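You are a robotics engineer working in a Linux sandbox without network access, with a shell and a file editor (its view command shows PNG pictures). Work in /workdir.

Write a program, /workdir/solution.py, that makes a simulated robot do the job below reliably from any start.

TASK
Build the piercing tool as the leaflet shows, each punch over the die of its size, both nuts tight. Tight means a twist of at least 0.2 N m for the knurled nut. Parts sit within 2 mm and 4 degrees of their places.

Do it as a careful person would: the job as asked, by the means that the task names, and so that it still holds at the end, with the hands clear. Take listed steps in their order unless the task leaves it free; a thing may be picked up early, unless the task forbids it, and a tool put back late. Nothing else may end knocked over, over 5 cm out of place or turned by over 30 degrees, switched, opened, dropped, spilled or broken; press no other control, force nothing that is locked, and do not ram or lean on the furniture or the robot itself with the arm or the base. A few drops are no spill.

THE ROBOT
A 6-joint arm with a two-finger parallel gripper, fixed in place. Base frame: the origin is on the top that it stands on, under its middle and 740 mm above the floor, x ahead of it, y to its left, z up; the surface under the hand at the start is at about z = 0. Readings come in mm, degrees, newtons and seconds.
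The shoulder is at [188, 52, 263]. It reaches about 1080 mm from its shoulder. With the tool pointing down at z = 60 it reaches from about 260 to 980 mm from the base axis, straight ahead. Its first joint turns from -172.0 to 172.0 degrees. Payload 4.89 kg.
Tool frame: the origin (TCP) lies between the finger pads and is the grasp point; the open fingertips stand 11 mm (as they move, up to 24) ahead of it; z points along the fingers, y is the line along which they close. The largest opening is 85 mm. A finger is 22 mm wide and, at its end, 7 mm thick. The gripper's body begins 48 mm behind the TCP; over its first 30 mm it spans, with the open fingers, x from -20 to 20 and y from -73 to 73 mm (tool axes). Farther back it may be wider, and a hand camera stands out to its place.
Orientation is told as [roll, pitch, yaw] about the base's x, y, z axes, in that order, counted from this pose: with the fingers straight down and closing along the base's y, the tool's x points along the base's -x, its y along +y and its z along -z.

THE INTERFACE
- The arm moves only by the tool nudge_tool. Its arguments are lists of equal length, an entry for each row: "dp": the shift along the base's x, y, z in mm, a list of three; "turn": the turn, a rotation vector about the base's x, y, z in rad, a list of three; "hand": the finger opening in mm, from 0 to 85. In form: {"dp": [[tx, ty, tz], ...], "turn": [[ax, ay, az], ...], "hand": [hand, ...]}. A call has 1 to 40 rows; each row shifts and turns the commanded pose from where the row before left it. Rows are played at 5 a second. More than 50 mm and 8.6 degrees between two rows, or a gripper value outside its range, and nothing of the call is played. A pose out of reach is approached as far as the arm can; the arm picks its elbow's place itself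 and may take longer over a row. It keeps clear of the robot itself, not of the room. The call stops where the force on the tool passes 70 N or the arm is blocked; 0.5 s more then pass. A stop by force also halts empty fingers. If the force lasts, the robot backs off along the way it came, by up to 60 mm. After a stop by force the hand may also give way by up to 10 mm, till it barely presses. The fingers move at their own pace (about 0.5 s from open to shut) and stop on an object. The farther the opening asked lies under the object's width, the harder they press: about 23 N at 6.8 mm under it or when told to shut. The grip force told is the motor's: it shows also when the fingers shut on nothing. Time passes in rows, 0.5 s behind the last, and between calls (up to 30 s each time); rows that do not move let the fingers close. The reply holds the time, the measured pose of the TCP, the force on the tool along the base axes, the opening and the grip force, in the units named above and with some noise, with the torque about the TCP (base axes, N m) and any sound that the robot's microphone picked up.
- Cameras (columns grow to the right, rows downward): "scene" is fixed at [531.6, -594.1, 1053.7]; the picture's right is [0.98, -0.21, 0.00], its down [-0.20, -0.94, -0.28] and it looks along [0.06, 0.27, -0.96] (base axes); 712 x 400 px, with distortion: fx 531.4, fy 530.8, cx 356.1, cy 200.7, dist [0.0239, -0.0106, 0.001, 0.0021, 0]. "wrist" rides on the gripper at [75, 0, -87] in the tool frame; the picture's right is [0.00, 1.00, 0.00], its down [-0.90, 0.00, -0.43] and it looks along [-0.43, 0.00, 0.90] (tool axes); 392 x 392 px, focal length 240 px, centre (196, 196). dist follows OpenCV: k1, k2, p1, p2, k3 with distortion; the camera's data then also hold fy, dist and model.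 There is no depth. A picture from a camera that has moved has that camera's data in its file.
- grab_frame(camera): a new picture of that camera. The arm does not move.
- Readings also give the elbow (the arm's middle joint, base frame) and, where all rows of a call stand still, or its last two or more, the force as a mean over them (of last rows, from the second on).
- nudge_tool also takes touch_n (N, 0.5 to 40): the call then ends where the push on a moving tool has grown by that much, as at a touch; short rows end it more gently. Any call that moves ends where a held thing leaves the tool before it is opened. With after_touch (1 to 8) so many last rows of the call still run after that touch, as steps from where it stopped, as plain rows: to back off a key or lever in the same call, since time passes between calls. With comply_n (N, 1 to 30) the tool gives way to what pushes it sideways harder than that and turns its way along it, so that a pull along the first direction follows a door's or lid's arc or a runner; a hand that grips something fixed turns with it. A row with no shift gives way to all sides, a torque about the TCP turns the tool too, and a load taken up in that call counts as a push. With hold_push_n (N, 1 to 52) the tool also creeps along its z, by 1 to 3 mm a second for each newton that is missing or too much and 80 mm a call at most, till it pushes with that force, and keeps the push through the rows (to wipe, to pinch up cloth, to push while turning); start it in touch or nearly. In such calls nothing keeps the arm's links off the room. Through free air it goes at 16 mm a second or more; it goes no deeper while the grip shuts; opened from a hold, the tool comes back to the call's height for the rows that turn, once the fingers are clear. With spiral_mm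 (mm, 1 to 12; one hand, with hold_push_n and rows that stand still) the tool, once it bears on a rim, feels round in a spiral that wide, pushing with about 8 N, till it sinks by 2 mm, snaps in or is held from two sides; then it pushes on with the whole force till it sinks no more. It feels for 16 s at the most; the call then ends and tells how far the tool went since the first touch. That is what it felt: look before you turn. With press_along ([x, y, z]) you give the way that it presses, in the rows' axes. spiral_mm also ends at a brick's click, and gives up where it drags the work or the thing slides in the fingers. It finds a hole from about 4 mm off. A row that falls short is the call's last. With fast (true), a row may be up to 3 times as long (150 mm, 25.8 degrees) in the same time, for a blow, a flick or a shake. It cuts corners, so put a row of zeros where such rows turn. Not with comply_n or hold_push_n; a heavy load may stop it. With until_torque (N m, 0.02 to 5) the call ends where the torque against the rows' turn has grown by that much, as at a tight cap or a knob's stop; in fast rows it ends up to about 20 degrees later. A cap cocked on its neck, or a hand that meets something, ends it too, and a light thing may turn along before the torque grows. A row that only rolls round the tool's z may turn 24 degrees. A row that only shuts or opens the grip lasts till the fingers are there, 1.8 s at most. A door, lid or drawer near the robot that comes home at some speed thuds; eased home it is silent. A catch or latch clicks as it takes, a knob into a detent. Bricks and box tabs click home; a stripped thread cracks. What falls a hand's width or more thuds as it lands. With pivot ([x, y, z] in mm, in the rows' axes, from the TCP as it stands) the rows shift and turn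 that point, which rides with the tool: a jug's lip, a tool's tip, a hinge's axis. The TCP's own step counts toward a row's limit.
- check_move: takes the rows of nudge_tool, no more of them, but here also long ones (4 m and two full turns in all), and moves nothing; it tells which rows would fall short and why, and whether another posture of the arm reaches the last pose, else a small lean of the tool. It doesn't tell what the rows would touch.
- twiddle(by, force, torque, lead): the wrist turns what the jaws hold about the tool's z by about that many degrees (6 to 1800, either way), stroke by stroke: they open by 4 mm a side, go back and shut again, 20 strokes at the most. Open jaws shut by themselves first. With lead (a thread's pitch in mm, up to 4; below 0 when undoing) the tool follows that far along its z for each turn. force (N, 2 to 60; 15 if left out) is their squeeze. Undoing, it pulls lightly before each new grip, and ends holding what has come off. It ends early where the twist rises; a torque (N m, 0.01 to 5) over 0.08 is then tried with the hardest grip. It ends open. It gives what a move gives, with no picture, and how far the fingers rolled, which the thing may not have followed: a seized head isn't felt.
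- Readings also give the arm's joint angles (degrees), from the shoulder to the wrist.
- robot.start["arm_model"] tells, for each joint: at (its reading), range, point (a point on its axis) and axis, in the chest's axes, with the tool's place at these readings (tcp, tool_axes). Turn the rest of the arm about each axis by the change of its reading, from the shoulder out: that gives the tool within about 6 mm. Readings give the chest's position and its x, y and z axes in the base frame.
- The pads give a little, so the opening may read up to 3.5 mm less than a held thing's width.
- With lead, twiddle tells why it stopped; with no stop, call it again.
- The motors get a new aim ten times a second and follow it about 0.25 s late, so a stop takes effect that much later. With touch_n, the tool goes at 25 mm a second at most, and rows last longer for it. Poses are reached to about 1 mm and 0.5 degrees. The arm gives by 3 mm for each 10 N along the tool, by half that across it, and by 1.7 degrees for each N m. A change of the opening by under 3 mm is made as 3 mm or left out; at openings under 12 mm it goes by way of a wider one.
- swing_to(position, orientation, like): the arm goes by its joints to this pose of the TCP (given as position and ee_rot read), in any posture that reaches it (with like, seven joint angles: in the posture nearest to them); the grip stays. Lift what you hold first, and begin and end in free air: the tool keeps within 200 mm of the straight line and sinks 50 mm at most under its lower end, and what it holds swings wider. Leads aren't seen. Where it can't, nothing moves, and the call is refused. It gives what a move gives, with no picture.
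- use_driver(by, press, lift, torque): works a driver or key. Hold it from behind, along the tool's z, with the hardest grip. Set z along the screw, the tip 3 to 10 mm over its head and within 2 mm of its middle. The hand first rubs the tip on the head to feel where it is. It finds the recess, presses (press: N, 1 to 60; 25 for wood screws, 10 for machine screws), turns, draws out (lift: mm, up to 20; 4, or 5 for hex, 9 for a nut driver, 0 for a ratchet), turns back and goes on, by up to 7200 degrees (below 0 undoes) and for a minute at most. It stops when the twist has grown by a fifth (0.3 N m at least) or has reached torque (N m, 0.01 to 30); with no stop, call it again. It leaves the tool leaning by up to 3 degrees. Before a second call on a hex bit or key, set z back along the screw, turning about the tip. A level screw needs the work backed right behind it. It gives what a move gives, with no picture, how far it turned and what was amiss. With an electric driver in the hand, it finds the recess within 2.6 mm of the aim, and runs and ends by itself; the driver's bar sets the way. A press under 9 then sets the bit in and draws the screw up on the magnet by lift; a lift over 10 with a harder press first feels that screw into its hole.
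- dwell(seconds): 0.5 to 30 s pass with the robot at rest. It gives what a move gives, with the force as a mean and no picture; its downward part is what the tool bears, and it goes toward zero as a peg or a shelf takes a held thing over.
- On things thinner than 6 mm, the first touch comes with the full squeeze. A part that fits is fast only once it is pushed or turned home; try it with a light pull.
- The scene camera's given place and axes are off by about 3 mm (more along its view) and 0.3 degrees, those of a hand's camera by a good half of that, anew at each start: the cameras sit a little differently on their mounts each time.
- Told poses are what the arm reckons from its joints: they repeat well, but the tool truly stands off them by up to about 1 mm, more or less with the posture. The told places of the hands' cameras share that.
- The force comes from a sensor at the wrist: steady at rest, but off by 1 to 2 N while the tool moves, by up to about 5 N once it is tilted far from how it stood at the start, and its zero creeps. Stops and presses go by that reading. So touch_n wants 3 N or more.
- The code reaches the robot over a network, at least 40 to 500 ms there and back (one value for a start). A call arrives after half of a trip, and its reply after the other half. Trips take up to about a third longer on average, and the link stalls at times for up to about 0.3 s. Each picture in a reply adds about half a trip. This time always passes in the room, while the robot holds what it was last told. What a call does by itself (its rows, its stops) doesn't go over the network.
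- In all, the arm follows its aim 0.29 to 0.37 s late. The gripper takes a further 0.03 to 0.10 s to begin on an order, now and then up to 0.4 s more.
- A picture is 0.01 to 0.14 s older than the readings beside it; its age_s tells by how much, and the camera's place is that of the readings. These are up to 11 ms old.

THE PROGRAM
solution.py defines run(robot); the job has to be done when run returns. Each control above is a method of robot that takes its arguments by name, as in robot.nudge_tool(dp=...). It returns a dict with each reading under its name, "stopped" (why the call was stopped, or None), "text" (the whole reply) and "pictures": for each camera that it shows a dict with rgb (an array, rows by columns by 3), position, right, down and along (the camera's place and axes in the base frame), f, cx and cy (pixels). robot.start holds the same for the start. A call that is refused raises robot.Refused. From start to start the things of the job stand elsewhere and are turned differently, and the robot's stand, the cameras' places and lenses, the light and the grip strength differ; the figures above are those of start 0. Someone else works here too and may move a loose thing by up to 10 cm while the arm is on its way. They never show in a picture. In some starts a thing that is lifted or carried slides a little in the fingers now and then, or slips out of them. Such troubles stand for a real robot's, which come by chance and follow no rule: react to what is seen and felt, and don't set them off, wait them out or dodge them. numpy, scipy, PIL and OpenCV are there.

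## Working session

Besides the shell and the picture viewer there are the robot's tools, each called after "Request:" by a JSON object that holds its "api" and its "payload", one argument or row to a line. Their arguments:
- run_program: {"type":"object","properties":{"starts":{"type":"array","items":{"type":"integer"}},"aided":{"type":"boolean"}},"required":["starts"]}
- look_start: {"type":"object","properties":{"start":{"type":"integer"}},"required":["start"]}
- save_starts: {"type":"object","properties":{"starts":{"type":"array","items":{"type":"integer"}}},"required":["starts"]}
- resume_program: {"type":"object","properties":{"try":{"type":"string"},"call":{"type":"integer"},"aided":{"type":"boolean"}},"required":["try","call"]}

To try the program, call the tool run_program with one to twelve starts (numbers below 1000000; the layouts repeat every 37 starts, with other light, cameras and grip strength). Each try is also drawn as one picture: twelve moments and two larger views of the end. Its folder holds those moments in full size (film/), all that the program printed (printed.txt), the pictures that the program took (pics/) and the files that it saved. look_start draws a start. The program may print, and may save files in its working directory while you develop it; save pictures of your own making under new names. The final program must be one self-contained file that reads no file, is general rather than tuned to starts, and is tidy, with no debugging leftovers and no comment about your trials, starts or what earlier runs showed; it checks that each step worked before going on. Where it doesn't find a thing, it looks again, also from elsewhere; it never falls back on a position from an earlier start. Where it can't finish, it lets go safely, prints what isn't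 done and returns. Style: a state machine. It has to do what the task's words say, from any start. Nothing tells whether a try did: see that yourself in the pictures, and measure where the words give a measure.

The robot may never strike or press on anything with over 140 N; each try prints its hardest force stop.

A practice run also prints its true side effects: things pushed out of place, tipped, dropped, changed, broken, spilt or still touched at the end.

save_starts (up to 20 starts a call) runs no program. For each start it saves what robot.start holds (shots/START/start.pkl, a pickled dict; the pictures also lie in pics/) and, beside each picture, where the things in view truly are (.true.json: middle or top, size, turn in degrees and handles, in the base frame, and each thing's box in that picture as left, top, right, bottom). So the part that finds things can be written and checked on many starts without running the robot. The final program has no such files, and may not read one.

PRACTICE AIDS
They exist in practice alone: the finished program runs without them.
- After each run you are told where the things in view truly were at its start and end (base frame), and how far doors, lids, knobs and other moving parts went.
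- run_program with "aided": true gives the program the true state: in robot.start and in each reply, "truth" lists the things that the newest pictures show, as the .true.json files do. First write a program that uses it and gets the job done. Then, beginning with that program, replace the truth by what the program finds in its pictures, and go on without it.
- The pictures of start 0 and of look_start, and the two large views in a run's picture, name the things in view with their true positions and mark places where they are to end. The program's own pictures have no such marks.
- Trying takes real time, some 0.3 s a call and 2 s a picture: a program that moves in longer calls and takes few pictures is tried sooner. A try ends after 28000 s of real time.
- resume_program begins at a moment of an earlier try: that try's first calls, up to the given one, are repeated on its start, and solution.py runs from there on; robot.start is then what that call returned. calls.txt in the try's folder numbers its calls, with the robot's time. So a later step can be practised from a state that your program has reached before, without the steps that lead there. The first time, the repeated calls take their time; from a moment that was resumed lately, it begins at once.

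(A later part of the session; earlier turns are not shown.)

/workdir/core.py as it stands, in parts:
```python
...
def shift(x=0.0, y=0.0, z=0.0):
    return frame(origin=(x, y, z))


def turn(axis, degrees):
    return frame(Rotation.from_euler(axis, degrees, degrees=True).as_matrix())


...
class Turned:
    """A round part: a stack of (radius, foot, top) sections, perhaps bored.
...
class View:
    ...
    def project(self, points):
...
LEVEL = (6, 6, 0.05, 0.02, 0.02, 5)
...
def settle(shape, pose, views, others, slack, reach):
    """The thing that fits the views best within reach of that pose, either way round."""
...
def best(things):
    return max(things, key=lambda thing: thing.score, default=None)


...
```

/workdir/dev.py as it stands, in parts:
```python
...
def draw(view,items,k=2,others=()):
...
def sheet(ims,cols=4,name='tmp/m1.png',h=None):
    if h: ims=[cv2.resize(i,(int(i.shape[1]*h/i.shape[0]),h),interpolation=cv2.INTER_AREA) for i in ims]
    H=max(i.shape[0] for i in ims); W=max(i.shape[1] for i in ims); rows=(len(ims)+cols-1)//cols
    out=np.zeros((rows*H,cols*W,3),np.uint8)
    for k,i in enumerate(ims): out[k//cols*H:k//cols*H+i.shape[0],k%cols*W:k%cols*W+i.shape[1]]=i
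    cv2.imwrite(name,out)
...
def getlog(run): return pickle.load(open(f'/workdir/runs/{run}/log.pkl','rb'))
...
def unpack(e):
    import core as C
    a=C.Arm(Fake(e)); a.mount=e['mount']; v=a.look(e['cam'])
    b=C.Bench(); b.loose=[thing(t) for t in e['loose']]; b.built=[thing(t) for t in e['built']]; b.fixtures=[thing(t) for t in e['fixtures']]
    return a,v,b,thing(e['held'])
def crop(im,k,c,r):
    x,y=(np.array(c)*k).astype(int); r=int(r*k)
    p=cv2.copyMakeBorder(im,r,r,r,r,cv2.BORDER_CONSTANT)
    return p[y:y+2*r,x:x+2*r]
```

View /workdir/tmp/m1.png

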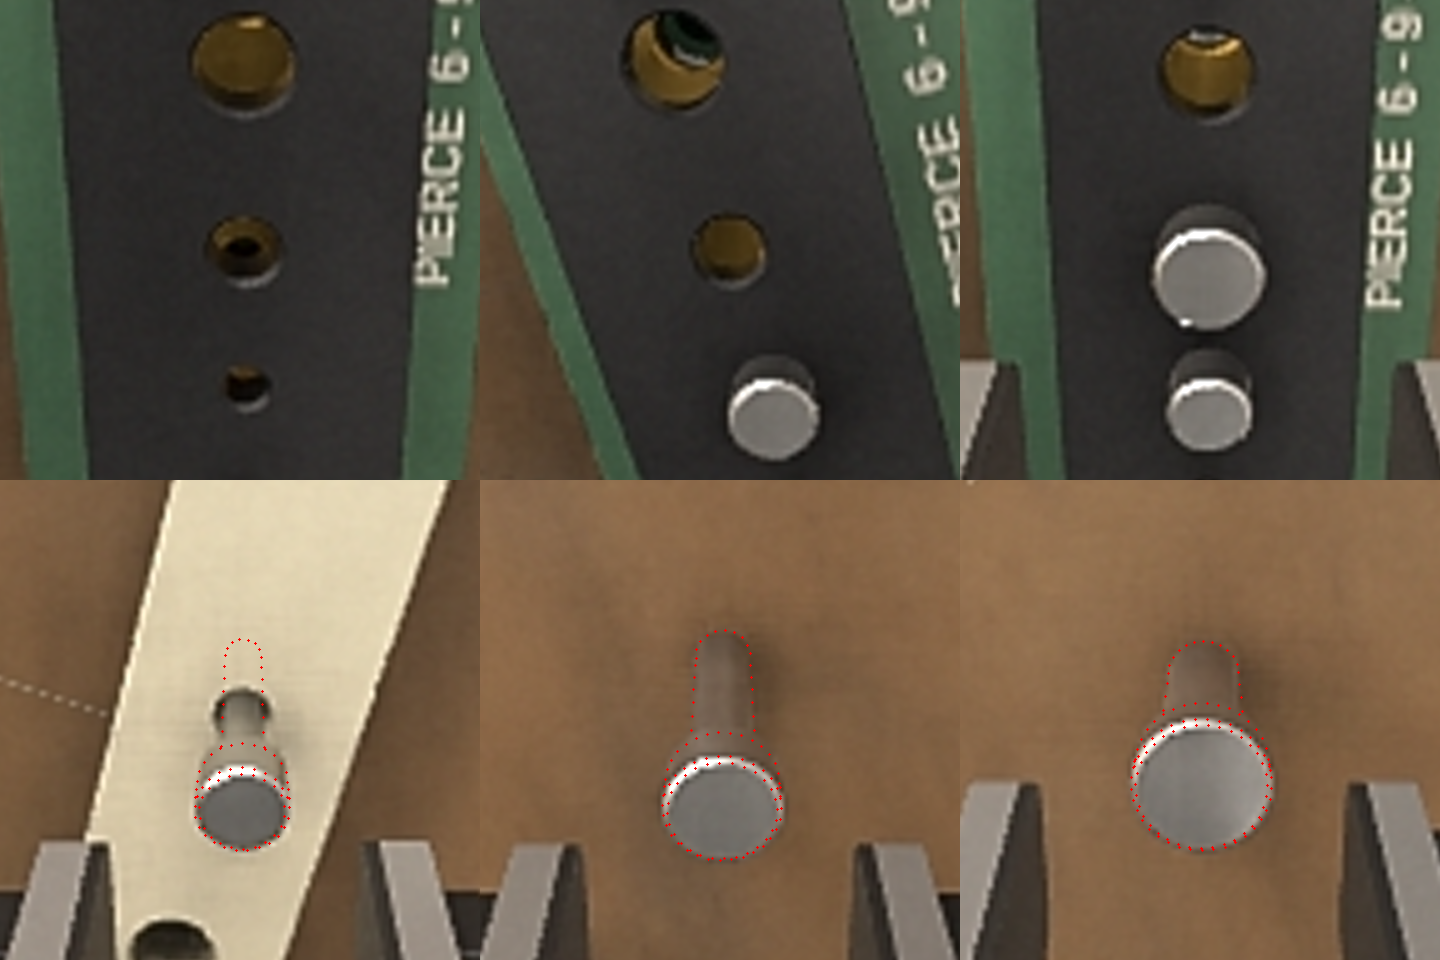

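```bash
cd /workdir && cat > t_l5.py <<'EOF'
from dev import *
from core import *
np.set_printoptions(precision=2,suppress=True,linewidth=200)
L={e['n']:e for e in getlog('014_start20')}
ims=[]
for ch in (0.3,0.6,1.0):
  for neck in (43,43.5,44,44.5,45):
    sh=Turned('x','steel',[(6,0,neck),(9,neck,53)],(46,),chamfer=ch)
    sc=[]
    for n in (331,336,339,345,350):
        a,v,b,h=unpack(L[n])
        P=shift(769.5,-358.7,0)@turn('z',-186+0)@sh.lying
        G=best(settle(sh,shift(769.5,-358.7,0)@turn('z',y)@sh.lying,[v],(),LEVEL,3) for y in (-6,174,-96,84))
        sc.append(G.score)
        if ch==0.6 and neck==44: ims.append(crop(draw(v,[(sh,G.pose)],6),6,v.project(G.middle),40))
    print(ch,neck,np.array(sc),np.mean(sc).round(3))
sheet(ims,3)
EOF
python3 t_l5.py
```

```text
0.3 43 [0.43 0.46 0.4  0.48 0.34] 0.421
0.3 43.5 [0.42 0.46 0.4  0.48 0.32] 0.413
0.3 44 [0.4  0.45 0.37 0.46 0.31] 0.4
0.3 44.5 [0.39 0.44 0.34 0.44 0.27] 0.38
0.3 45 [0.39 0.44 0.32 0.43 0.25] 0.368
0.6 43 [0.4  0.44 0.39 0.46 0.33] 0.404
0.6 43.5 [0.39 0.44 0.38 0.44 0.32] 0.393
0.6 44 [0.38 0.43 0.36 0.43 0.31] 0.382
0.6 44.5 [0.38 0.42 0.34 0.41 0.28] 0.367
0.6 45 [0.38 0.41 0.33 0.41 0.26] 0.358
1.0 43 [0.35 0.41 0.34 0.4  0.31] 0.363
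1.0 43.5 [0.35 0.41 0.34 0.37 0.31] 0.356
1.0 44 [0.35 0.41 0.33 0.36 0.29] 0.347
1.0 44.5 [0.35 0.4  0.33 0.35 0.29] 0.344
1.0 45 [0.35 0.39 0.32 0.35 0.27] 0.336
```

```bash
cd /workdir && python3 - <<'EOF'
from dev import *
L={e['n']:e for e in getlog('014_start20')}
for t in L[255]['truth']: print(t['name'],t['centre'],t['size'],t['foot_top_z'],t['tilt'])
print([t for t in L[345]['truth'] if t['name']=='large punch'])
EOF
sed -i 's/shift(769.5,-358.7,0)@turn(.z.,y)@sh.lying,\[v\],(),LEVEL,3) for y in (-6,174,-96,84)/shift(769.5,-358.7,0)@turn("z",y)@sh.lying,[v],(),LEVEL,3) for y in range(0,360,5)/; s/for ch in (0.3,0.6,1.0)/for ch in (0.3,0.6)/; s/(43,43.5,44,44.5,45)/(42.5,43,44,45)/; s/neck==44/neck==43/' t_l5.py && python3 t_l5.py
```

```text
guide pillar [622.0, -330.0, 48.0] [16.0, 16.0, 87.0] [4.0, 91.0] 0
guide pillar [478.0, -330.0, 48.0] [16.0, 16.0, 87.0] [4.0, 91.0] 0
small die bush [526.0, -330.0, 23.0] [14.0, 14.0, 17.0] [14.0, 31.0] 0
medium die bush [548.0, -330.0, 23.0] [17.0, 17.0, 17.0] [14.0, 31.0] 0
large die bush [574.0, -330.0, 23.0] [20.0, 20.0, 17.0] [14.0, 31.0] 0
die plate [550.0, -330.0, 27.0] [180.0, 46.0, 9.0] [22.0, 31.0] 0
stripper plate [551.0, -330.0, 36.0] [180.0, 46.0, 10.0] [31.0, 41.0] 0
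die spring [623.0, -330.0, 56.0] [27.0, 26.0, 30.0] [41.0, 71.0] 0
die spring [479.0, -329.0, 56.0] [27.0, 26.0, 30.0] [41.0, 71.0] 0
punch plate [551.0, -330.0, 90.0] [180.0, 46.0, 38.0] [71.0, 109.0] 0
small punch [527.0, -330.0, 63.0] [12.0, 12.0, 53.0] [36.0, 89.0] 0
medium punch [549.0, -330.0, 63.0] [15.0, 15.0, 53.0] [36.0, 89.0] 0
large punch [857.0, -501.0, 27.0] [18.0, 18.0, 53.0] [0.0, 53.0] 0
backing plate [270.0, -372.0, 15.0] [122.0, 40.0, 10.0] [10.0, 20.0] 0
knurled nut [669.0, -426.0, 9.0] [25.0, 25.0, 18.0] [0.0, 18.0] 0
knurled nut [950.0, -71.0, 9.0] [25.0, 25.0, 18.0] [0.0, 18.0] 0
[{'name': 'large punch', 'centre': [770.0, -359.0, 8.0], 'size': [18.0, 18.0, 53.0], 'yaw': -96.0, 'tilt': 86, 'foot_top_z': [-6.0, 22.0]}]
0.3 42.5 [0.56 0.45 0.39 0.7  0.42] 0.504
0.3 43 [0.56 0.45 0.4  0.71 0.42] 0.507
0.3 44 [0.52 0.45 0.4  0.67 0.4 ] 0.488
0.3 45 [0.51 0.43 0.37 0.65 0.32] 0.458
0.6 42.5 [0.53 0.43 0.39 0.69 0.41] 0.49
0.6 43 [0.51 0.43 0.4  0.68 0.38] 0.48
0.6 44 [0.48 0.43 0.39 0.64 0.34] 0.457
0.6 45 [0.49 0.41 0.36 0.62 0.32] 0.439
```

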